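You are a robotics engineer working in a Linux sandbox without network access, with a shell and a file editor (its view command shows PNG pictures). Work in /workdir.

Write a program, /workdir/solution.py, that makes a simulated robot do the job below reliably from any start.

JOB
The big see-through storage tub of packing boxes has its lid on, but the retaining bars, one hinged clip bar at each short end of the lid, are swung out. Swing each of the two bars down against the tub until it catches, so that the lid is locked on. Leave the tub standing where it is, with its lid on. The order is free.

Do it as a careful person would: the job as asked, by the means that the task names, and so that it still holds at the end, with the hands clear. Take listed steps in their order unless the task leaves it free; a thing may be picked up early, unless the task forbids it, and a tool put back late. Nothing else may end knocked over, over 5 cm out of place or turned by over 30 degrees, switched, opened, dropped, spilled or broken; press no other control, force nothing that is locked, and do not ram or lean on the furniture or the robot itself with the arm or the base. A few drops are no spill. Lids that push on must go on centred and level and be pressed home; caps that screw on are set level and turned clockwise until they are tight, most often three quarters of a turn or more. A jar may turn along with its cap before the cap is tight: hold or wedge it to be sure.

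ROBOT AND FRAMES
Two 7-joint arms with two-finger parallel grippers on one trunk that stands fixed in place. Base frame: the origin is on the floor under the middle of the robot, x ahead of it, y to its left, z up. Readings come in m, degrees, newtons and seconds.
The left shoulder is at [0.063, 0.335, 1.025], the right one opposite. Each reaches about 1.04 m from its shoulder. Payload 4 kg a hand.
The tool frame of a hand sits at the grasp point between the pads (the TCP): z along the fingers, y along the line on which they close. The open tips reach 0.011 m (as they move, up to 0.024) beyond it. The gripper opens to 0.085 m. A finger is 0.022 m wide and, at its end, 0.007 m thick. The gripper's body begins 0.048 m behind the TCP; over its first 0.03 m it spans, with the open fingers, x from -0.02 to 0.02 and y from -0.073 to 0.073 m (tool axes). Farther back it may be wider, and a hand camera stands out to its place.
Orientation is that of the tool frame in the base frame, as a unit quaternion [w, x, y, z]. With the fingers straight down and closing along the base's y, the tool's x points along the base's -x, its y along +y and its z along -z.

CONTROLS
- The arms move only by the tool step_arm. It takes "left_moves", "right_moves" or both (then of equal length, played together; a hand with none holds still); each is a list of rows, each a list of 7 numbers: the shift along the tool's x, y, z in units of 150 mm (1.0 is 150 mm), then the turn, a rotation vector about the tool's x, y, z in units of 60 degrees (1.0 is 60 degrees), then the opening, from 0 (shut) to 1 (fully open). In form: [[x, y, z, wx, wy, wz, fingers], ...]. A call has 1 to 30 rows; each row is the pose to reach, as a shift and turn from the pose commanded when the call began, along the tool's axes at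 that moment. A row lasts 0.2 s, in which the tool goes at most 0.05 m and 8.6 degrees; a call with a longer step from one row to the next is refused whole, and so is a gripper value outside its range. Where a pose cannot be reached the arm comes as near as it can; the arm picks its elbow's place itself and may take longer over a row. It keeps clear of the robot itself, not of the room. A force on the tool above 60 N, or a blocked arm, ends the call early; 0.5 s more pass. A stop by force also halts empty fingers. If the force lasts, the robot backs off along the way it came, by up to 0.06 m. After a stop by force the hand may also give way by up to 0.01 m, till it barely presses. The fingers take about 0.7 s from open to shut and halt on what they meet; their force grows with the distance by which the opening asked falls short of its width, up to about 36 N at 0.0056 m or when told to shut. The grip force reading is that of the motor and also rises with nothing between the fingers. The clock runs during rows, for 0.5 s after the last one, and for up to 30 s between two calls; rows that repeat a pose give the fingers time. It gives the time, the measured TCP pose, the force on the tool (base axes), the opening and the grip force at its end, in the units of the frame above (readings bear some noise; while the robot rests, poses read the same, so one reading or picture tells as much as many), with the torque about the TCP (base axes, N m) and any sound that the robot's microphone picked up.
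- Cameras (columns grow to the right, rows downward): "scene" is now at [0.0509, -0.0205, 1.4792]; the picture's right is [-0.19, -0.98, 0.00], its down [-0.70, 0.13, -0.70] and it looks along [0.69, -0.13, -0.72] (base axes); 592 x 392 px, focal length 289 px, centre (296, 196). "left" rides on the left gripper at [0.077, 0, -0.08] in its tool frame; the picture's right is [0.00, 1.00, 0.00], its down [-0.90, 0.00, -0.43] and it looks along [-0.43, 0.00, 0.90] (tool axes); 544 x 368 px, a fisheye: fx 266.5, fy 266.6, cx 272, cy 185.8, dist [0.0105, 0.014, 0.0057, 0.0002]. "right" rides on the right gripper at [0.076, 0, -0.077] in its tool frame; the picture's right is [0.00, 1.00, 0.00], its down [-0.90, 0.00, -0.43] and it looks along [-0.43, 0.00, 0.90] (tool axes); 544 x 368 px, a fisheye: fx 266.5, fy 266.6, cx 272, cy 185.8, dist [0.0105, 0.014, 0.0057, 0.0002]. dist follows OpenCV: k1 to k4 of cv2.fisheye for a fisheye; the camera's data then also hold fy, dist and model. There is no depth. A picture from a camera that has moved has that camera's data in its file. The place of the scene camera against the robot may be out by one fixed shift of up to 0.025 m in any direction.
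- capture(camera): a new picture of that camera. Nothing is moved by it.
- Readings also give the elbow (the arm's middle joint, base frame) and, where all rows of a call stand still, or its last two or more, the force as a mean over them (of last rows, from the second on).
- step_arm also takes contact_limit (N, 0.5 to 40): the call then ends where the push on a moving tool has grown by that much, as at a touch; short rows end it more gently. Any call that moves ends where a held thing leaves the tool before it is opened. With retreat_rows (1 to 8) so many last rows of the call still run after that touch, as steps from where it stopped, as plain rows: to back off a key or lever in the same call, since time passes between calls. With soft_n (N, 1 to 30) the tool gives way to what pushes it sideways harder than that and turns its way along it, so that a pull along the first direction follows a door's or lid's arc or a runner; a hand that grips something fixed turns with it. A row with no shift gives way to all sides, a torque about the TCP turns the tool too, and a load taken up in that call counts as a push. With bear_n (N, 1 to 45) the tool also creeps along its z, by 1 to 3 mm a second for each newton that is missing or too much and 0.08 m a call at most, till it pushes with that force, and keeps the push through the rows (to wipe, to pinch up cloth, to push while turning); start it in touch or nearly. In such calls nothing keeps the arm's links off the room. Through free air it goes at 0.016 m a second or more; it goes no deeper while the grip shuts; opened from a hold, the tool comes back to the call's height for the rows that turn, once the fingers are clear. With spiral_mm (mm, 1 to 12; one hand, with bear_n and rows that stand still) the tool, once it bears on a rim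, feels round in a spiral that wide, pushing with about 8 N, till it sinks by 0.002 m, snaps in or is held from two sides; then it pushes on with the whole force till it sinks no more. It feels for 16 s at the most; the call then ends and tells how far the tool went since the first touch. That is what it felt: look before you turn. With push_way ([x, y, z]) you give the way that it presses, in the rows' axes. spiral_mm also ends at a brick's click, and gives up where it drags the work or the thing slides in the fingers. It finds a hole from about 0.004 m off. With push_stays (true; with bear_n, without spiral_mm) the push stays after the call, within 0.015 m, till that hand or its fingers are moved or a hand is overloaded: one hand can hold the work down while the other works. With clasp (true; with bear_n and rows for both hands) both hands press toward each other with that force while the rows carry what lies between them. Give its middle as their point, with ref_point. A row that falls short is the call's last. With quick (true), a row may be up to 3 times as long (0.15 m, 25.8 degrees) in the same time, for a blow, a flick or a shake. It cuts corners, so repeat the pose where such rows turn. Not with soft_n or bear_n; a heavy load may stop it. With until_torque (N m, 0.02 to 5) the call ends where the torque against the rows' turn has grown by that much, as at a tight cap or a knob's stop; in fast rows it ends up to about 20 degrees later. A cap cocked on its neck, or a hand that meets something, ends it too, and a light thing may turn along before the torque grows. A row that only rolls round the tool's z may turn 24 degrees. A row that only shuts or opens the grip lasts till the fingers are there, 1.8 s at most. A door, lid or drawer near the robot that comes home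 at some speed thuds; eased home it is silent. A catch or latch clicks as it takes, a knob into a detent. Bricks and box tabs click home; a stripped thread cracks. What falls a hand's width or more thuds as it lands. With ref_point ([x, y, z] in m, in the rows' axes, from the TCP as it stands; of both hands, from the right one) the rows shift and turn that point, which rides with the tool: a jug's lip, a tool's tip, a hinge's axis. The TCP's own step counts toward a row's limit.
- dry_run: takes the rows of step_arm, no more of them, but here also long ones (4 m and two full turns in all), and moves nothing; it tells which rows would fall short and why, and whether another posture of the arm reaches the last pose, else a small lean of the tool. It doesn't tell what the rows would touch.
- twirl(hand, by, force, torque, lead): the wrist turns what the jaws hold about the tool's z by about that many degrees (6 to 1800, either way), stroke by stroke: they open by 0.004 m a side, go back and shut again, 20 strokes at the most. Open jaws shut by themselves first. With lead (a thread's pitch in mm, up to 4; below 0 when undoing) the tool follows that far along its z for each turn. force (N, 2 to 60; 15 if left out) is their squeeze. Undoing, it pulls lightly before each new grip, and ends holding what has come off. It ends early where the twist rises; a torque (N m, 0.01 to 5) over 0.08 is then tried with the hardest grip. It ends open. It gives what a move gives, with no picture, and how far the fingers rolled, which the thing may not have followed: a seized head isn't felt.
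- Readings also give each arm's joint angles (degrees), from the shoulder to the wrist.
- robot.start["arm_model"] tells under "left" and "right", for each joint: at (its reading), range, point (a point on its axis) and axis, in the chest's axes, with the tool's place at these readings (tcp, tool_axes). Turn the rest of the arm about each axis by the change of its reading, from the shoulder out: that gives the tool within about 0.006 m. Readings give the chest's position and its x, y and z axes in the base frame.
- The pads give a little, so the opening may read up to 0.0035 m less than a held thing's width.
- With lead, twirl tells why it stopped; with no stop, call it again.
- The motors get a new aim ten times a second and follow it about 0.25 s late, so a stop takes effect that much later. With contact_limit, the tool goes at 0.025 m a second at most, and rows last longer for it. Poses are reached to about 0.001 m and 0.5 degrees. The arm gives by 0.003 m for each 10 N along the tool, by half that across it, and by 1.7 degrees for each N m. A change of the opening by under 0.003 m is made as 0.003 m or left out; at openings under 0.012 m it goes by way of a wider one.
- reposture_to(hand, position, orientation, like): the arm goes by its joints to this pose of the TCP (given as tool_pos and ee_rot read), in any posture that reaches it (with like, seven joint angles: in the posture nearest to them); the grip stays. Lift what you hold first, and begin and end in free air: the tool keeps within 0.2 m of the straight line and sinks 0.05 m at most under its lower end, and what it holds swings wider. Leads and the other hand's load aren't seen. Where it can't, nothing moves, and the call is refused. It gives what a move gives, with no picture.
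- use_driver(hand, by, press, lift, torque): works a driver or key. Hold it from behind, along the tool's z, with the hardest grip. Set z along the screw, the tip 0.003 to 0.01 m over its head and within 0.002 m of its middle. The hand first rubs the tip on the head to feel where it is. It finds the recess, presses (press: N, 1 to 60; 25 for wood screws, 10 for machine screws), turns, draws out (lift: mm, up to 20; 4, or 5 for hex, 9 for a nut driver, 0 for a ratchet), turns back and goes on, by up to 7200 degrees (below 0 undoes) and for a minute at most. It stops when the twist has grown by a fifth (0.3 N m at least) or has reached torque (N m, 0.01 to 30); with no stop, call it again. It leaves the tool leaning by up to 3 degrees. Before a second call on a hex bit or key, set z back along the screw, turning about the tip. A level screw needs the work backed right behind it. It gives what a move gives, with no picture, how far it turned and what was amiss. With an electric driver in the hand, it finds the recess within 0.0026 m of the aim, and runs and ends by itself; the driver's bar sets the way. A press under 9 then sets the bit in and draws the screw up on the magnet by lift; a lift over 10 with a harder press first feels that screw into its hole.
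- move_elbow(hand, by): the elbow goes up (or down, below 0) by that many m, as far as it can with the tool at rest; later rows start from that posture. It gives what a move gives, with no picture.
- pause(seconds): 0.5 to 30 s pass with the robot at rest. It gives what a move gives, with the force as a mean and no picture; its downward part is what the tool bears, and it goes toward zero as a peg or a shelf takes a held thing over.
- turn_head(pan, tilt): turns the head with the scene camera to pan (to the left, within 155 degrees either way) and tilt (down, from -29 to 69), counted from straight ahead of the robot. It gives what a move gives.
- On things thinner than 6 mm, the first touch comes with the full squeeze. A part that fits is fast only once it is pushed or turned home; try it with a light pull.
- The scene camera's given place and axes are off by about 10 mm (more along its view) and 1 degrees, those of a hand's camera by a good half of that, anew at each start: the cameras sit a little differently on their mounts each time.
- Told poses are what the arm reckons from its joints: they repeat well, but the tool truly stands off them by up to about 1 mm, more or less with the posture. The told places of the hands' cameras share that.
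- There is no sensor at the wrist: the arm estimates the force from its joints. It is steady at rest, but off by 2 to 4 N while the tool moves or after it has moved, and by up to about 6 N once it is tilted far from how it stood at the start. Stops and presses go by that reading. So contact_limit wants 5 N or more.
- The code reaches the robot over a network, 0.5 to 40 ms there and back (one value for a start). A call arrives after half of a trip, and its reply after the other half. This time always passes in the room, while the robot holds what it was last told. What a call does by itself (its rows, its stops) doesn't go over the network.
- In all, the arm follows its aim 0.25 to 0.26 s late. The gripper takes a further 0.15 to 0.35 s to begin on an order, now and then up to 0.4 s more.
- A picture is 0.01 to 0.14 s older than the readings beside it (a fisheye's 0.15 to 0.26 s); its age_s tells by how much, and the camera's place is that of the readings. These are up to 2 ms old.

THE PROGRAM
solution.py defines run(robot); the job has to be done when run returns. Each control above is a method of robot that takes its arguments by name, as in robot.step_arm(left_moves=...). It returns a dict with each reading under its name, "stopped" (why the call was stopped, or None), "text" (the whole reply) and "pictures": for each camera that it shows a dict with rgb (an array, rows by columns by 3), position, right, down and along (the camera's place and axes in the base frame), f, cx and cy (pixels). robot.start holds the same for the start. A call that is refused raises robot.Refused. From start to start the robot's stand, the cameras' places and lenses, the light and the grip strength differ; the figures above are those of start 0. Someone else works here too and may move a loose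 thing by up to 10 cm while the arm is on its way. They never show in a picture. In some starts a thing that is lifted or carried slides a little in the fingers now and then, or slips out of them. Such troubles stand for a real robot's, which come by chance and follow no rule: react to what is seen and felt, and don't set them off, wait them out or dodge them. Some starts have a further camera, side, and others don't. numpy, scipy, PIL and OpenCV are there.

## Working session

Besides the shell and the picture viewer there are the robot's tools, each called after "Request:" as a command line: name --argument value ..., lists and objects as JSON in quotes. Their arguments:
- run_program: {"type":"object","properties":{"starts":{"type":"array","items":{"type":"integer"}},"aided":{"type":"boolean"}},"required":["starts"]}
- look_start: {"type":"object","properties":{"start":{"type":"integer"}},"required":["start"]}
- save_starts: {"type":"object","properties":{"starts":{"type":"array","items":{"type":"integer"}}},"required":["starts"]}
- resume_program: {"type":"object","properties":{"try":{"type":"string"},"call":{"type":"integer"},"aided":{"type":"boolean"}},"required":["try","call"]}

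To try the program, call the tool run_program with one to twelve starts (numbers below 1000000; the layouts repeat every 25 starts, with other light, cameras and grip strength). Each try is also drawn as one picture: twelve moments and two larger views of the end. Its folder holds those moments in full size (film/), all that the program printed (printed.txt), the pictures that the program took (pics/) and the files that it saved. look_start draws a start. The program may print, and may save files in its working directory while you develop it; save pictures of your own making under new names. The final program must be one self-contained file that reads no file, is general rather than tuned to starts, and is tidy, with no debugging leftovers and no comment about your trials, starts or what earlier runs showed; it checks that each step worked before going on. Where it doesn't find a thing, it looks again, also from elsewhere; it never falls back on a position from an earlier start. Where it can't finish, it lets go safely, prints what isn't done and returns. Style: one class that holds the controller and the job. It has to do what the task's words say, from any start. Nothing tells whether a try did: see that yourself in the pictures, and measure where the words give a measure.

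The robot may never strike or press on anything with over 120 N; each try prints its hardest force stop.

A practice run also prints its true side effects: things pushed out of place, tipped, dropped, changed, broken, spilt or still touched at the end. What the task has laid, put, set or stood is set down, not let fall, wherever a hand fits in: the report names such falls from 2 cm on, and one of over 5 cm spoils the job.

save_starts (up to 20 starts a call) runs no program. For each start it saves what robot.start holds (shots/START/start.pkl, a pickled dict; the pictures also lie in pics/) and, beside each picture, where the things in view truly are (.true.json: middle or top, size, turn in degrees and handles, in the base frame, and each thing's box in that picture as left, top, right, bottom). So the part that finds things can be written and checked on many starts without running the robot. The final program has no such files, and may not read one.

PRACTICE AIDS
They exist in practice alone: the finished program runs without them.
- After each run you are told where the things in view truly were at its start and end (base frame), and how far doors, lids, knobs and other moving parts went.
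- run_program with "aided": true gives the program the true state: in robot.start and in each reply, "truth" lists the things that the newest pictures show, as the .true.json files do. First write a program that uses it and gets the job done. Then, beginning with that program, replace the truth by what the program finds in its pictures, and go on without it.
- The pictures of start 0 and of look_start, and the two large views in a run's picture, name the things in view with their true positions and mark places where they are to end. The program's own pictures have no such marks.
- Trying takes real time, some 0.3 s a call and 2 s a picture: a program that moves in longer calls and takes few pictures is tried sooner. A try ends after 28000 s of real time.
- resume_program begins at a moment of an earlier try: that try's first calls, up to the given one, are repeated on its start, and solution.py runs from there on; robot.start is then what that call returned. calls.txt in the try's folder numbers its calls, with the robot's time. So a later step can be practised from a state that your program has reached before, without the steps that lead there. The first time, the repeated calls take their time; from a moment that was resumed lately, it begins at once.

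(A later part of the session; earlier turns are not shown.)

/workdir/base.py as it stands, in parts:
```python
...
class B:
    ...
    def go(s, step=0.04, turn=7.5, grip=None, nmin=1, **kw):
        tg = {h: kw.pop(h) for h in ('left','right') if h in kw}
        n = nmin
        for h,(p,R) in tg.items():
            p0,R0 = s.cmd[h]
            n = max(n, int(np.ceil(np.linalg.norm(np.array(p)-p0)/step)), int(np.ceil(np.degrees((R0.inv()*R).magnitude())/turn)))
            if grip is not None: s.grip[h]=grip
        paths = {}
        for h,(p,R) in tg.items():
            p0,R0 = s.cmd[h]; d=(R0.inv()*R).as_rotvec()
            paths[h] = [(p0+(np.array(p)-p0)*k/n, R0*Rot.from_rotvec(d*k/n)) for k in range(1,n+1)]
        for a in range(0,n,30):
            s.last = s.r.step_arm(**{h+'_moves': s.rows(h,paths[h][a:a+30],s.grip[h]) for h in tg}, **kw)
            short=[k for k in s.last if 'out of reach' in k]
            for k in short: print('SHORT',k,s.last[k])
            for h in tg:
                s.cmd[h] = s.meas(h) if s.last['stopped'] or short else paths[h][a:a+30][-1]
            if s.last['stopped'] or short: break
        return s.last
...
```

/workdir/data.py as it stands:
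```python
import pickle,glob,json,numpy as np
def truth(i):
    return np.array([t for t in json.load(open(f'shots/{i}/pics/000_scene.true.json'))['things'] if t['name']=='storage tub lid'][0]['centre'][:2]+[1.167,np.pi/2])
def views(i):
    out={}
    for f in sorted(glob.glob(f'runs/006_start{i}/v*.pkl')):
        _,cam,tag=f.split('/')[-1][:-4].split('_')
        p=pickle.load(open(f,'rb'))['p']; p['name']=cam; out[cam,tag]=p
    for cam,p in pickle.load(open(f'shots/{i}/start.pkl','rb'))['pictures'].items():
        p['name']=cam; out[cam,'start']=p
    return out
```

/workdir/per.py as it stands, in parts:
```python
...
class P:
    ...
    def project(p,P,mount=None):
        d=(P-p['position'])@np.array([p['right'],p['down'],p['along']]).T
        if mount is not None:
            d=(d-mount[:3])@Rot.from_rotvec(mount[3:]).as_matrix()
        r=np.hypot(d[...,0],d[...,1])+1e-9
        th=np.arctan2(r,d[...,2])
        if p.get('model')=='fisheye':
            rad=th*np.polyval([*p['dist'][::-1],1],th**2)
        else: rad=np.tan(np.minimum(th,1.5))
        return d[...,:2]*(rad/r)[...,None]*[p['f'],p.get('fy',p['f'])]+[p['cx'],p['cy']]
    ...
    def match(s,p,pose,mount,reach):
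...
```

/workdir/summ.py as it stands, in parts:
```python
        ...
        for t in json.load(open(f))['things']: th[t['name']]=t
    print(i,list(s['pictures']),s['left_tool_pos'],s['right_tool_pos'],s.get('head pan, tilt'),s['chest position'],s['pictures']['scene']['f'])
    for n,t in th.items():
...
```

View /workdir/pics/z.png

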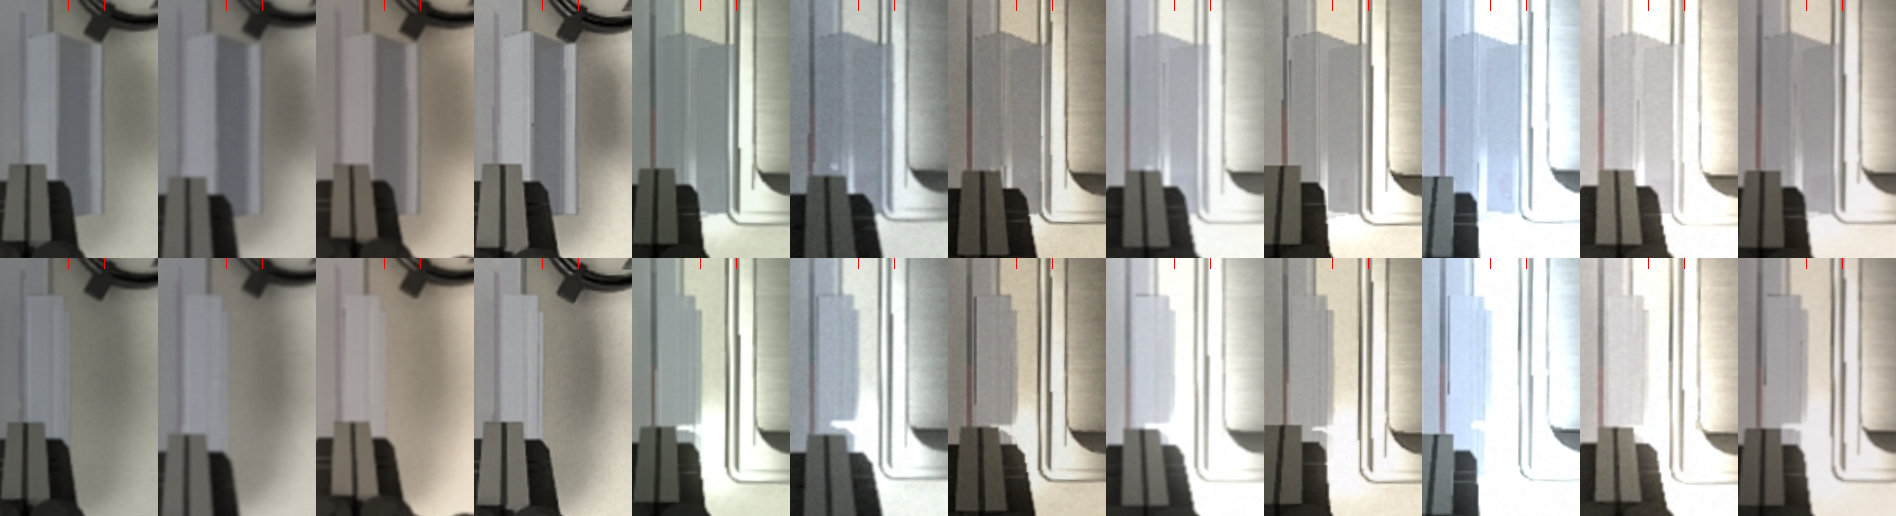

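```bash
cd /workdir; cat > solution.py <<'E'
"""Locks the lid of the storage tub by swinging its two retaining bars down.

The lid is found by its outline and its moulded ribs. Each hand looks at its end of
the lid from above and at a slant; the two views give the lid's pose free of the
camera's mounting error. The shut fingertips then lead the bar round its hinge until
it clicks, and a picture from above confirms that it stays down.

A lid pose is (x, y, z, yaw) of the middle of its top. Lid coordinates are u along
its length, v across it and w up, in metres.
"""
import cv2
import numpy as np
from scipy import fft
from scipy.optimize import least_squares
from scipy.spatial.transform import Rotation

SIDE = {"left": 1, "right": -1}
ROW_SHIFT, ROW_TURN = 0.15, np.radians(60)      # units of a step_arm row
FINGERTIP = np.array([0, 0, 0.024])             # shut tips, from the TCP
HAND_DOWN = Rotation.from_matrix(np.diag([1.0, -1.0, -1.0]))    # camera on the far side

# The lid: half length, half width and corner radius of its contours.
OUTLINE = (0.224, 0.168, 0.060)
RECESS = (0.178, 0.120, 0.020)
RIB_LOOP = (0.165, 0.008, 0.008)
RIB_OFFSETS = (-0.048, -0.016, 0.016, 0.048)
SIDE_RIB = ((0.060, 0.068), (0.0005, 0.068), (-0.021, 0.115), (-0.1147, 0.115), (-0.1245, 0.068))

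# A bar: its hinge as (u, w), and its section when shut, from the hinge.
HINGE = np.array([0.212, 0.002])
BAR_LIP = np.array([0.026, -0.041])
BAR_FACE = np.array([[0.021, -0.021], [0.021, -0.034]])
BAR_HALF_WIDTH = 0.060
BAR_OPEN = 40

# The stroke: an arc of the fingertips round the hinge, in degrees below the level.
STROKE_RADIUS = 0.040
STROKE = range(-12, 69, 4)
STROKE_HOME = 40            # from here on the fingertips can meet a bar that is shut
STROKE_FORCE = 10.0
STROKE_LEAN = 45
READY = (0.270, 0.068)      # (u, w) of the fingertips before and after the stroke
OVERLOOK = (0.230, 0.070, 0.165)    # TCP for the view from above: u, towards the robot, w

# Finding the lid: a level grid in front of the robot and the heights it may lie at.
CELL, GRID, GRID_ORIGIN = 0.004, (256, 384), np.array([0.1, -0.766])
LID_HEIGHTS = (0.90, 1.28)
HAND_MOUNT_ERROR = np.array([0.005, 0.005, 0.007, 0.01, 0.01, 0.01])
MOVED = 0.03
ROUNDS = 4


class GiveUp(Exception):
    """The job cannot be carried on."""


class TubLocker:
    def __init__(self, robot):
        self.robot = robot
        self.reading = robot.start
        self.aim = {hand: self.measured(hand) for hand in SIDE}
        self.travel_height = max(self.aim[hand][0][2] for hand in SIDE) + 0.065
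        self.lid = None
        self.lid_confirmed = False
        self.caught = dict.fromkeys(SIDE, False)
        self.locked = dict.fromkeys(SIDE, False)
        loops = [self.rounded_box(*RIB_LOOP) + [0, v] for v in RIB_OFFSETS]
        self.loops = self.trace(loops)
        self.ribs = self.trace(loops + [np.array(SIDE_RIB) * [1, k] for k in (1, -1)])
        self.rim = self.trace([self.rounded_box(*OUTLINE), self.rounded_box(*RECESS)])

    # ------------------------------------------------------------------ the job

    def run(self):
        try:
            self.unfold()
            self.find_lid()
            self.lock_bars()
        except (GiveUp, self.robot.Refused) as trouble:
            print(f"Stopped: {trouble}")
        self.clear_hands()
        for hand in SIDE:
            print(f"The bar on the robot's {hand} is",
                  "locked." if self.locked[hand] else "NOT known to be locked.")

    def lock_bars(self):
        """Works on each bar until it has been felt to catch and is seen to stay down."""
        for _ in range(ROUNDS):
            for hand in SIDE:
                view = self.check_bar(hand)
                if not self.locked[hand] and self.take_aim(hand, view):
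                    self.swing_bar(hand)
            if all(self.locked.values()):
                return
        for hand in SIDE:
            self.check_bar(hand)

    def check_bar(self, hand):
        view = self.overlook(hand)
        self.locked[hand] = self.caught[hand] and self.bar_looks_shut(hand, view)
        return view

    def unfold(self):
        """Lifts the shut hands and turns their cameras to look straight down."""
        goal = self.pitched(30)
        lifted = {}
        for hand in SIDE:
            place, turn = self.aim[hand]
            lifted[hand] = (np.r_[place[:2], self.travel_height - 0.015],
                            Rotation.from_euler("y", -35, degrees=True) * turn)
        self.move(lifted)
        halfway = {}
        for hand in SIDE:
            room = self.reading.get(f"{hand} joints allow a turn about the tool's z of", (0, -1))
            roll = Rotation.from_euler("z", np.sign(sum(room)) * 90, degrees=True)
            halfway[hand] = (self.parked(hand)[0], self.aim[hand][1] * roll)
        if not (self.move(halfway) and self.move({h: (self.parked(h)[0], goal) for h in SIDE})):
            raise GiveUp("the hands could not be raised to look")

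    def parked(self, hand):
        return np.array([0.40, 0.36 * SIDE[hand], self.travel_height]), self.pitched(30)

    def clear_hands(self):
        """Takes the hands up and back, away from the tub."""
        for hand in SIDE:
            try:
                place, turn = self.aim[hand]
                if place[2] < self.travel_height - 0.02:
                    self.move({hand: (np.r_[place[:2], self.travel_height], turn)})
                self.move({hand: (self.parked(hand)[0], self.aim[hand][1])})
            except self.robot.Refused as trouble:
                print(f"The {hand} hand could not be drawn back: {trouble}")

    def find_lid(self):
        """Looks for the lid with every camera, from one vantage point after another."""
        self.lid_confirmed = False
        for ahead, aside, pan in ((0.40, 0.36, None), (0.45, 0.18, 0), (0.55, 0.45, 25), (0.58, 0.25, -25)):
            self.move({hand: (np.array([ahead, aside * side, self.travel_height]), self.pitched(35))
                       for hand, side in SIDE.items()})
            if pan is not None and "head pan, tilt" in self.robot.start:
                self.robot.turn_head(pan=pan, tilt=40)
            for camera in ("left", "right", "scene", "side"):
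                if camera in SIDE or camera in self.robot.start["pictures"]:
                    view = self.locate(self.picture(camera))
                    if view:
                        self.lid = view["pose"]
                        return
        raise GiveUp("the tub was not found")

    def overlook(self, hand):
        """Brings the hand's camera over its bar and returns the view of the lid from there."""
        u, back, w = OVERLOOK
        for _ in range(5):
            frame = self.end_frame(hand, self.lid)
            place = self.to_base(frame, [SIDE[hand] * u, back, w])
            if not self.lid_confirmed:
                place[2] = max(place[2], self.travel_height)
            turn = self.first_reachable(hand, [[(place, self.pitched(pitch, frame))] for pitch in (30, 45)])
            self.move({hand: (place, self.pitched(45, frame) if turn is None else turn)})
            view = self.locate(self.picture(hand), near=self.lid)
            if view is None:
                self.find_lid()
                continue
            in_place = self.same_place(hand, view["pose"], self.lid)
            self.lid, self.lid_confirmed = view["pose"], True
            if in_place:
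                return view
        raise GiveUp(f"no steady view of the lid from the {hand} hand")

    def take_aim(self, hand, above):
        """Leans the hand in over its bar and fixes the lid's pose from both views."""
        options = [[self.stroke_pose(hand, point, pitch) for point in (READY, self.arc(0), self.arc(STROKE[-1]))]
                   for pitch in (20, 35, 50)]
        turn = self.first_reachable(hand, options)
        if turn is None:
            print(f"The {hand} hand cannot reach its bar.")
            return False
        if not self.move({hand: self.tip_pose(hand, READY, turn)}):
            return False
        slant = self.locate(self.picture(hand), near=self.lid)
        if slant is None:
            return False
        pose, mount = self.adjust([above, slant], slant["pose"])
        steady = self.same_place(hand, slant["pose"], above["pose"]) and np.abs(mount / HAND_MOUNT_ERROR).max() < 4
        self.lid = pose if steady else slant["pose"]
        return steady

    def swing_bar(self, hand):
        """Leads the bar round its hinge in small steps, up to the click or a firm stop."""
        turn = self.aim[hand][1]
        path = [READY, self.arc(STROKE[0])]
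        if self.move({hand: self.tip_pose(hand, path[-1], turn)}, contact_limit=STROKE_FORCE):
            free = np.array(self.robot.pause(seconds=0.5)[f"{hand}_force"])
            for angle in STROKE[1:]:
                arrived = self.move({hand: self.tip_pose(hand, self.arc(angle), turn)})
                clicked = "click" in str(self.reading.get("heard"))
                blocked = np.linalg.norm(self.reading[f"{hand}_force"] - free) > STROKE_FORCE
                if clicked or (blocked and angle >= STROKE_HOME):
                    self.caught[hand] = True
                if clicked or blocked or not arrived:
                    break
        outward = self.to_base(self.end_frame(hand, self.lid) * [0, 0, 0, 1], [SIDE[hand], 0, 1])
        self.move({hand: (self.aim[hand][0] + 0.025 * outward, turn)}, step=0.012)
        self.move({hand: self.tip_pose(hand, READY, turn)})

    # ------------------------------------------------------------------ poses

    @staticmethod
    def to_base(pose, points):
        c, s = np.cos(pose[3]), np.sin(pose[3])
        return np.asarray(points) @ np.array([[c, s, 0], [-s, c, 0], [0, 0, 1]]) + pose[:3]

    @staticmethod
    def end_frame(hand, pose):
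        """The lid's pose with u pointing to the robot's left and v towards the robot."""
        return np.r_[pose[:3], pose[3] % np.pi]

    def same_place(self, hand, first, second):
        hinge = [SIDE[hand] * HINGE[0], 0, 0]
        a, b = (self.to_base(self.end_frame(hand, pose), hinge) for pose in (first, second))
        return np.linalg.norm(a - b) < MOVED

    @staticmethod
    def pitched(pitch, frame=None, lean=0):
        """Fingers down, tipped away from the robot by pitch and along the lid by lean."""
        heading = 0 if frame is None else np.degrees(frame[3]) - 90
        return Rotation.from_euler("yxz", [-pitch, lean, heading], degrees=True) * HAND_DOWN

    @staticmethod
    def arc(angle):
        angle = np.radians(angle)
        return HINGE + STROKE_RADIUS * np.array([np.cos(angle), -np.sin(angle)])

    def tip_pose(self, hand, point, turn):
        """The TCP pose that puts the fingertips at (u, w) in the middle of the hand's bar."""
        tip = self.to_base(self.end_frame(hand, self.lid), [SIDE[hand] * point[0], 0, point[1]])
        return tip - turn.apply(FINGERTIP), turn

    def stroke_pose(self, hand, point, pitch):
        turn = self.pitched(pitch, self.end_frame(hand, self.lid), -SIDE[hand] * STROKE_LEAN)
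        return self.tip_pose(hand, point, turn)

    # ------------------------------------------------------------------ motion

    def measured(self, hand):
        w, x, y, z = self.reading[f"{hand}_ee_rot"]
        return np.array(self.reading[f"{hand}_tool_pos"]), Rotation.from_quat([x, y, z, w])

    def rows(self, hand, poses):
        """Rows for step_arm, with the fingers shut."""
        origin, turn = self.aim[hand]
        back = turn.inv()
        return [np.r_[back.apply(p - origin) / ROW_SHIFT, (back * r).as_rotvec() / ROW_TURN, 0].tolist()
                for p, r in poses]

    def first_reachable(self, hand, options):
        """The orientation of the first list of poses that the arm can follow, if any."""
        for poses in options:
            reply = self.robot.dry_run(**{f"{hand}_moves": self.rows(hand, poses)})
            print("DRY", reply["text"])
            if "short" not in reply["text"]:
                return poses[0][1]
        return None

    def move(self, goals, step=0.035, **limits):
        """Moves hands straight to their (place, turn); tells whether they got there."""
        spans = {hand: (place - self.aim[hand][0], (self.aim[hand][1].inv() * turn).as_rotvec())
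                 for hand, (place, turn) in goals.items()}
        count = max(int(max(np.linalg.norm(shift) / step, np.linalg.norm(spin) / np.radians(7))) + 1
                    for shift, spin in spans.values())
        paths = {hand: [(self.aim[hand][0] + shift * k, self.aim[hand][1] * Rotation.from_rotvec(spin * k))
                        for k in np.arange(1, count + 1) / count]
                 for hand, (shift, spin) in spans.items()}
        for first in range(0, count, 30):
            parts = {hand: path[first:first + 30] for hand, path in paths.items()}
            moves = {f"{hand}_moves": self.rows(hand, part) for hand, part in parts.items()}
            self.reading = self.robot.step_arm(**moves, **limits)
            failed = (self.reading["stopped"] or "out of reach" in self.reading["text"]
                      or any(np.linalg.norm(self.measured(hand)[0] - part[-1][0]) > 0.015
                             for hand, part in parts.items()))
            for hand, part in parts.items():
                self.aim[hand] = self.measured(hand) if failed else part[-1]
            if failed:
                return False
        return True

    # ------------------------------------------------------------------ pictures

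    def picture(self, camera):
        """A picture taken at rest, with a channel in which the pale ribs stand out."""
        self.robot.pause(seconds=0.5)
        return self.prepared(self.robot.capture(camera=camera)["pictures"][camera], camera)

    @staticmethod
    def prepared(picture, camera):
        colour = np.log(cv2.GaussianBlur(picture["rgb"].astype(np.float32), (0, 0), 0.6) + 25)
        error = HAND_MOUNT_ERROR * (1 if camera in SIDE else 2.5)
        return dict(picture, colour=colour, pale=colour.min(axis=2), mount_error=error)

    @staticmethod
    def project(picture, points, mount=None):
        """Pixels of base-frame points; mount is the camera's shift and turn off its told pose."""
        axes = np.array([picture["right"], picture["down"], picture["along"]])
        rays = (points - picture["position"]) @ axes.T
        if mount is not None:
            rays = (rays - mount[:3]) @ Rotation.from_rotvec(mount[3:]).as_matrix()
        aside = np.hypot(rays[..., 0], rays[..., 1]) + 1e-9
        angle = np.arctan2(aside, rays[..., 2])
        if picture.get("model") == "fisheye":
            radius = angle * np.polyval([*picture["dist"][::-1], 1], angle ** 2)
        else:
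            radius = np.tan(np.minimum(angle, 1.5))
        focal = [picture["f"], picture.get("fy", picture["f"])]
        return rays[..., :2] * (radius / aside)[..., None] * focal + [picture["cx"], picture["cy"]]

    @staticmethod
    def sample(image, pixels):
        return cv2.remap(image, (pixels - 0.5).astype(np.float32), None, cv2.INTER_LINEAR,
                         borderMode=cv2.BORDER_REPLICATE)

    @staticmethod
    def in_picture(picture, pixels):
        height, width = picture["pale"].shape
        return ((pixels > 3) & (pixels < [width - 3, height - 3])).all(axis=-1)

    # ------------------------------------------------------------------ the lid's model

    @staticmethod
    def rounded_box(half_length, half_width, radius):
        per_corner = 4 if radius < 0.03 else 8
        angles = np.radians(np.concatenate([np.linspace(a, a + 90, per_corner) for a in (0, 90, 180, 270)]))
        corners = np.repeat([[1, 1], [-1, 1], [-1, -1], [1, -1]], per_corner, axis=0)
        points = corners * [half_length - radius, half_width - radius]
        points = points + radius * np.c_[np.cos(angles), np.sin(angles)]
        return np.vstack([points, points[:1]])

    @staticmethod
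    def trace(curves):
        """Evenly spaced points along polylines on the lid's top, with their normals."""
        points, normals = [], []
        for curve in curves:
            for start, span in zip(curve, np.diff(curve, axis=0)):
                length = np.linalg.norm(span)
                count = round(length / CELL)
                points += [[*(start + span * (k + 0.5) / count), 0] for k in range(count)]
                normals += [[span[1] / length, -span[0] / length, 0] for _ in range(count)]
        return np.array(points), np.array(normals)

    # ------------------------------------------------------------------ finding the lid

    def locate(self, picture, near=None):
        """The best-supported view of the lid in a picture, or None. Near a known pose,
        only heights and headings are narrowed down at first: the tub may have been shifted."""
        searches = [(LID_HEIGHTS, np.arange(0, 180, 3))]
        if near is not None:
            searches.insert(0, (near[2] + np.array([-0.05, 0.05]), np.degrees(near[3]) + np.arange(-6, 7, 3)))
        for heights, headings in searches:
            views = [self.fit(picture, pose + [0, 0, 0, flip])
                     for pose in self.candidates(picture, heights, np.radians(headings))
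                     for flip in (0, np.pi)]
            views = [view for view in views if view]
            if views:
                return max(views, key=lambda view: view["support"])
        return None

    def candidates(self, picture, heights, headings):
        """The few poses at which the lid's lines agree best with the picture's."""
        camera_z = picture["position"][2]
        nearest, farthest = max(camera_z - heights[1], 0.08), max(camera_z - heights[0], 0.1)
        levels = camera_z - np.geomspace(nearest, farthest, int(np.log(farthest / nearest) / 0.03) + 2)
        fields = [self.line_fields(picture, z) for z in levels]
        peaks = []
        for heading in headings:
            loops, rim = self.stencil(self.loops, heading, 0.3), self.stencil(self.rim, heading, 1.0)
            for z, (ridges, edges) in zip(levels, fields):
                score = fft.ifft2(ridges * loops + edges * rim).real
                cell = np.unravel_index(score.argmax(), GRID)
                peaks.append((score[cell], np.r_[GRID_ORIGIN + CELL * np.array(cell), z, heading]))
        chosen = []
        for _, pose in sorted(peaks, key=lambda peak: -peak[0]):
            if all(np.linalg.norm(pose[:2] - other[:2]) > 0.012 for other in chosen):
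                chosen.append(pose)
                if len(chosen) == 4:
                    break
        return chosen

    def line_fields(self, picture, z):
        """Spectra of the picture's bright lines and edges on the level z; their directions
        are complex numbers of doubled angle, so that crossing lines count against a match."""
        ground = np.indices((2 * GRID[0], 2 * GRID[1]), np.float32).transpose(1, 2, 0)
        ground = (ground - 0.5) * CELL / 2 + GRID_ORIGIN
        pixels = self.project(picture, np.dstack([ground, np.full(ground.shape[:2], z)]))
        plan = cv2.GaussianBlur(self.sample(picture["pale"], pixels), (0, 0), 0.8)
        xx, yy, xy, x, y = (cv2.Sobel(plan, cv2.CV_32F, j, i) for i, j in ((2, 0), (0, 2), (1, 1), (1, 0), (0, 1)))
        bend, slope = (yy - xx - 2j * xy) / 4, (x + 1j * y) / 8
        ridges = bend / (np.abs(bend) + 1e-6) * np.maximum(-(xx + yy) / 4, 0)
        edges = slope ** 2 / (np.abs(slope) + 1e-6)
        seen = self.in_picture(picture, pixels)
        fields = (seen * field / (np.abs(field) + 0.02) for field in (ridges, edges))
        return [fft.fft2(f.reshape(GRID[0], 2, GRID[1], 2).mean(axis=(1, 3)).astype(np.complex64)) for f in fields]

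    def stencil(self, lines, heading, blur):
        """The spectrum that correlates a line field with lines of the model."""
        points, normals = (self.to_base(np.array([0, 0, 0, heading]), part) for part in lines)
        drawn = np.zeros(GRID, np.complex64)
        for nudge in ((-0.25, -0.25), (-0.25, 0.25), (0.25, -0.25), (0.25, 0.25)):
            cells = np.round(points[:, :2] / CELL + nudge).astype(int)
            np.add.at(drawn, tuple(cells.T), (normals[:, 0] + 1j * normals[:, 1]) ** 2 / (4 * len(points)))
        frequency = fft.fftfreq(GRID[0])[:, None] ** 2 + fft.fftfreq(GRID[1]) ** 2
        return (np.conj(fft.fft2(drawn)) * np.exp(-2 * (np.pi * blur) ** 2 * frequency)).astype(np.complex64)

    def fit(self, picture, pose):
        """Draws the model's ribs onto the picture's; None unless enough of them agree."""
        mount = np.zeros(6)
        for reach in (0.007, 0.005, 0.003):
            view = self.match_ribs(picture, pose, mount, reach)
            if len(view["points"]) < 150:
                return None
            pose, mount = self.adjust([view], pose)
        agree = np.abs(self.misfit(view, pose, mount)) < 0.8
        view.update(pose=pose, mount=mount, support=agree.sum(), crosswise=(agree & view["crosswise"]).sum())
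        return view if view["support"] >= 280 and view["crosswise"] >= 25 else None

    def match_ribs(self, picture, pose, mount, reach):
        """For each rib point, the middle of the brightest thin line within reach across it."""
        points, normals = self.ribs
        spacing, flank = 0.00025, 12
        half = round(reach / spacing) + flank
        offsets = np.arange(-half, half + 1) * spacing
        pixels = self.project(picture, self.to_base(pose, points[:, None] + offsets[:, None] * normals[:, None]), mount)
        profile = self.sample(picture["pale"], pixels)
        middle, before, after = profile[:, flank:-flank], profile[:, :-2 * flank], profile[:, 2 * flank:]
        contrast = middle - np.maximum(before, after)
        best = (contrast + middle - (before + after) / 2).argmax(axis=1)
        index = np.arange(len(points))
        found = pixels[index, best + flank]
        good = (contrast[index, best] > 0.025) & (best > 0) & (best < middle.shape[1] - 1)
        good &= self.in_picture(picture, found)
        onward = self.to_base(pose, points + 0.001 * np.cross(normals, [0, 0, 1]))
        along = self.project(picture, onward, mount) - pixels[:, half]
        across = along[:, ::-1] * [1, -1] / np.linalg.norm(along, axis=1, keepdims=True)
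        return dict(picture=picture, points=points[good], pixels=found[good], across=across[good],
                    crosswise=np.abs(normals[good, 0]) > 0.4)

    def misfit(self, view, pose, mount):
        pixels = self.project(view["picture"], self.to_base(pose, view["points"]), mount)
        return ((pixels - view["pixels"]) * view["across"]).sum(axis=1)

    def adjust(self, views, pose):
        """The lid's pose and the camera's mounting error that best explain one camera's views."""
        error = views[0]["picture"]["mount_error"]

        def residuals(unknowns):
            misfit = np.concatenate([self.misfit(view, unknowns[:4], unknowns[4:] * error) for view in views])
            return np.r_[0.35 * np.sign(misfit) * np.sqrt(np.log1p((misfit / 0.7) ** 2)), unknowns[4:]]

        scale = np.r_[0.005, 0.005, 0.005, 0.01, np.ones(6)]
        solution = least_squares(residuals, np.r_[pose, np.zeros(6)], x_scale=scale, method="lm", max_nfev=400).x
        return solution[:4], solution[4:] * error

    # ------------------------------------------------------------------ seeing a bar

    def bar_looks_shut(self, hand, view):
        """Seen from above, a shut bar ends at its lip, just beyond the lid, while an open
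        one stands out farther and shows its two side edges there."""
        c, s = np.cos(np.radians(BAR_OPEN)), np.sin(np.radians(BAR_OPEN))
        face = HINGE + np.linspace(*BAR_FACE, 10) @ np.array([[c, s], [-s, c]])
        lip = HINGE + BAR_LIP
        lip_edge = np.linspace([lip[0], -0.05, lip[1]], [lip[0], 0.05, lip[1]], 30)
        sides = [np.insert(face, 1, k * BAR_HALF_WIDTH, axis=1) for k in (1, -1)]
        shut = self.edge_strength(hand, view, lip_edge, [1, 0, 0])
        opened = min(self.edge_strength(hand, view, side, [0, 1, 0]) for side in sides)
        print("BAR", hand, round(shut, 3), round(opened, 3))
        return shut > max(opened, 0.03)

    def edge_strength(self, hand, view, points, normal):
        """The largest steady change of colour across a line on or close beside the given one."""
        offsets = np.arange(-9, 10) * 0.0005
        patch = (points[:, None] + offsets[:, None] * np.array(normal)) * [SIDE[hand], 1, 1]
        pixels = self.project(view["picture"], self.to_base(self.end_frame(hand, view["pose"]), patch), view["mount"])
        colour = self.sample(view["picture"]["colour"], pixels)
        return np.linalg.norm(np.median(colour[:, 8:] - colour[:, :-8], axis=0), axis=1).max()


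def run(robot):
    TubLocker(robot).run()
E
cat > t8.py <<'E'
import sys,time,pickle,importlib,numpy as np
from data import *
import solution as S
np.set_printoptions(precision=1,suppress=True,linewidth=170)
class R: start=pickle.load(open('shots/0/start.pkl','rb'))
s=S.TubLocker(R)
if __name__=='__main__':
  for i in map(int,sys.argv[1:]):
    T=truth(i); P=views(i)
    def e(q): q=s.end_frame('left',q); return (q-T)*[1000,1000,1000,57.3]
    for h in('left','right'):
        vs={t:s.locate(s.prepared(P[h,t],h),near=T+[0,0,0.01,0.01]) for t in('over','ready','end')}
        q,m=s.adjust([vs['over'],vs['ready']],vs['ready']['pose'])
        print(i,h,[(int(v['support']),int(v['crosswise'])) for v in vs.values()],e(q),m/S.HAND_MOUNT_ERROR,s.bar_looks_shut(h,vs['over']),s.bar_looks_shut(h,vs['end']),flush=True)
E
time (python3 t8.py 0 2 4 8 > a.txt & python3 t8.py 9 16 20 21 > b.txt; wait); cat a.txt b.txt | paste - - -
```

```text
BAR left 0.057 0.222	BAR left 0.113 0.016	0 left [(613, 59), (533, 37), (608, 60)] [ 3.5 -0.9 -1.2  0. ] [-0.2 -0.  -0.5  0.1 -0.5 -0.3] False True
BAR right 0.069 0.469	BAR right 0.341 0.006	0 right [(675, 75), (648, 63), (686, 77)] [-0.4 -1.4 -1.2  0.2] [ 0.6 -0.1 -2.4  0.7  0.5 -0.5] False True
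BAR left 0.163 0.111	BAR left 0.134 0.089	2 left [(613, 61), (544, 39), (608, 57)] [ 0.5  1.2 -1.6 -0.2] [ 0.4  0.1 -0.5  0.2  0.4 -0.2] True True
BAR right 0.109 0.409	BAR right 0.337 0.011	2 right [(694, 80), (642, 61), (693, 80)] [-0.5 -0.4 -0.7 -0.2] [-0.6  0.1  0.6 -0.2 -0.3 -0.1] False True
BAR left 0.21 0.303	BAR left 0.179 0.034	4 left [(622, 62), (548, 39), (616, 60)] [-1.4  0.1 -1.2  0. ] [ 0.1  0.   0.4  0.7 -0.3 -0.4] False True
BAR right 0.098 0.265	BAR right 0.318 0.035	4 right [(694, 79), (668, 68), (693, 77)] [-0.8 -0.1 -0.6  0.5] [-0.3  0.   0.4  0.5  0.8 -0.6] False True
BAR left 0.162 0.265	BAR left 0.121 0.045	9 left [(615, 60), (545, 40), (610, 57)] [-4.5  1.2 -2.7 -0.3] [-0.2 -0.  -0.3 -0.8  0.  -0.8] False True
BAR right 0.072 0.499	BAR right 0.325 0.009	9 right [(685, 75), (653, 64), (681, 76)] [2.1 1.9 0.4 0.1] [ 0.9 -0.2 -0.4  0.2  0.7 -0.4] False True
BAR left 0.047 0.31	BAR left 0.126 0.007	16 left [(605, 51), (541, 31), (609, 54)] [ 1.6  0.3 -0.8  0.4] [-1.2 -0.3 -0.4 -0.9 -0.   0.1] False True
BAR right 0.067 0.233	BAR right 0.117 0.005	16 right [(688, 77), (653, 63), (690, 77)] [-2.5 -0.8 -1.5  0.1] [ 1.9 -0.4 -1.3 -0.6 -0.2  0.5] False True
BAR left 0.107 0.084	BAR left 0.101 0.038	20 left [(590, 60), (517, 38), (590, 59)] [-1.6 -2.1 -0.6 -0.6] [ 0.7  0.2 -1.8  0.1  0.4  1.3] True True
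BAR right 0.079 0.139	BAR right 0.188 0.006	20 right [(683, 79), (654, 65), (691, 78)] [ 0.7 -1.4 -2.6 -0.2] [-0.4  0.1 -1.7 -0.4 -0.6  0.2] False True
BAR left 0.186 0.299	BAR left 0.197 0.101	21 left [(625, 60), (556, 45), (627, 60)] [ 3.7 -1.5  0.7 -0.1] [ 0.6  0.1  1.  -0.3 -0.   0.5] False True
BAR right 0.079 0.391	BAR right 0.281 0.009	21 right [(686, 76), (651, 62), (686, 76)] [-2.6  0.7  0.2  0.7] [ 0.5 -0.1 -1.4  0.   0.2 -0. ] False TrueTraceback (most recent call last):
  File "/workdir/t8.py", line 13, in <module>
    q,m=s.adjust([vs['over'],vs['ready']],vs['ready']['pose'])
                                          ~~~~~~~~~~~^^^^^^^^
TypeError: 'NoneType' object is not subscriptable

real	2m33.699s
user	4m37.583s
sys	0m16.316s
```

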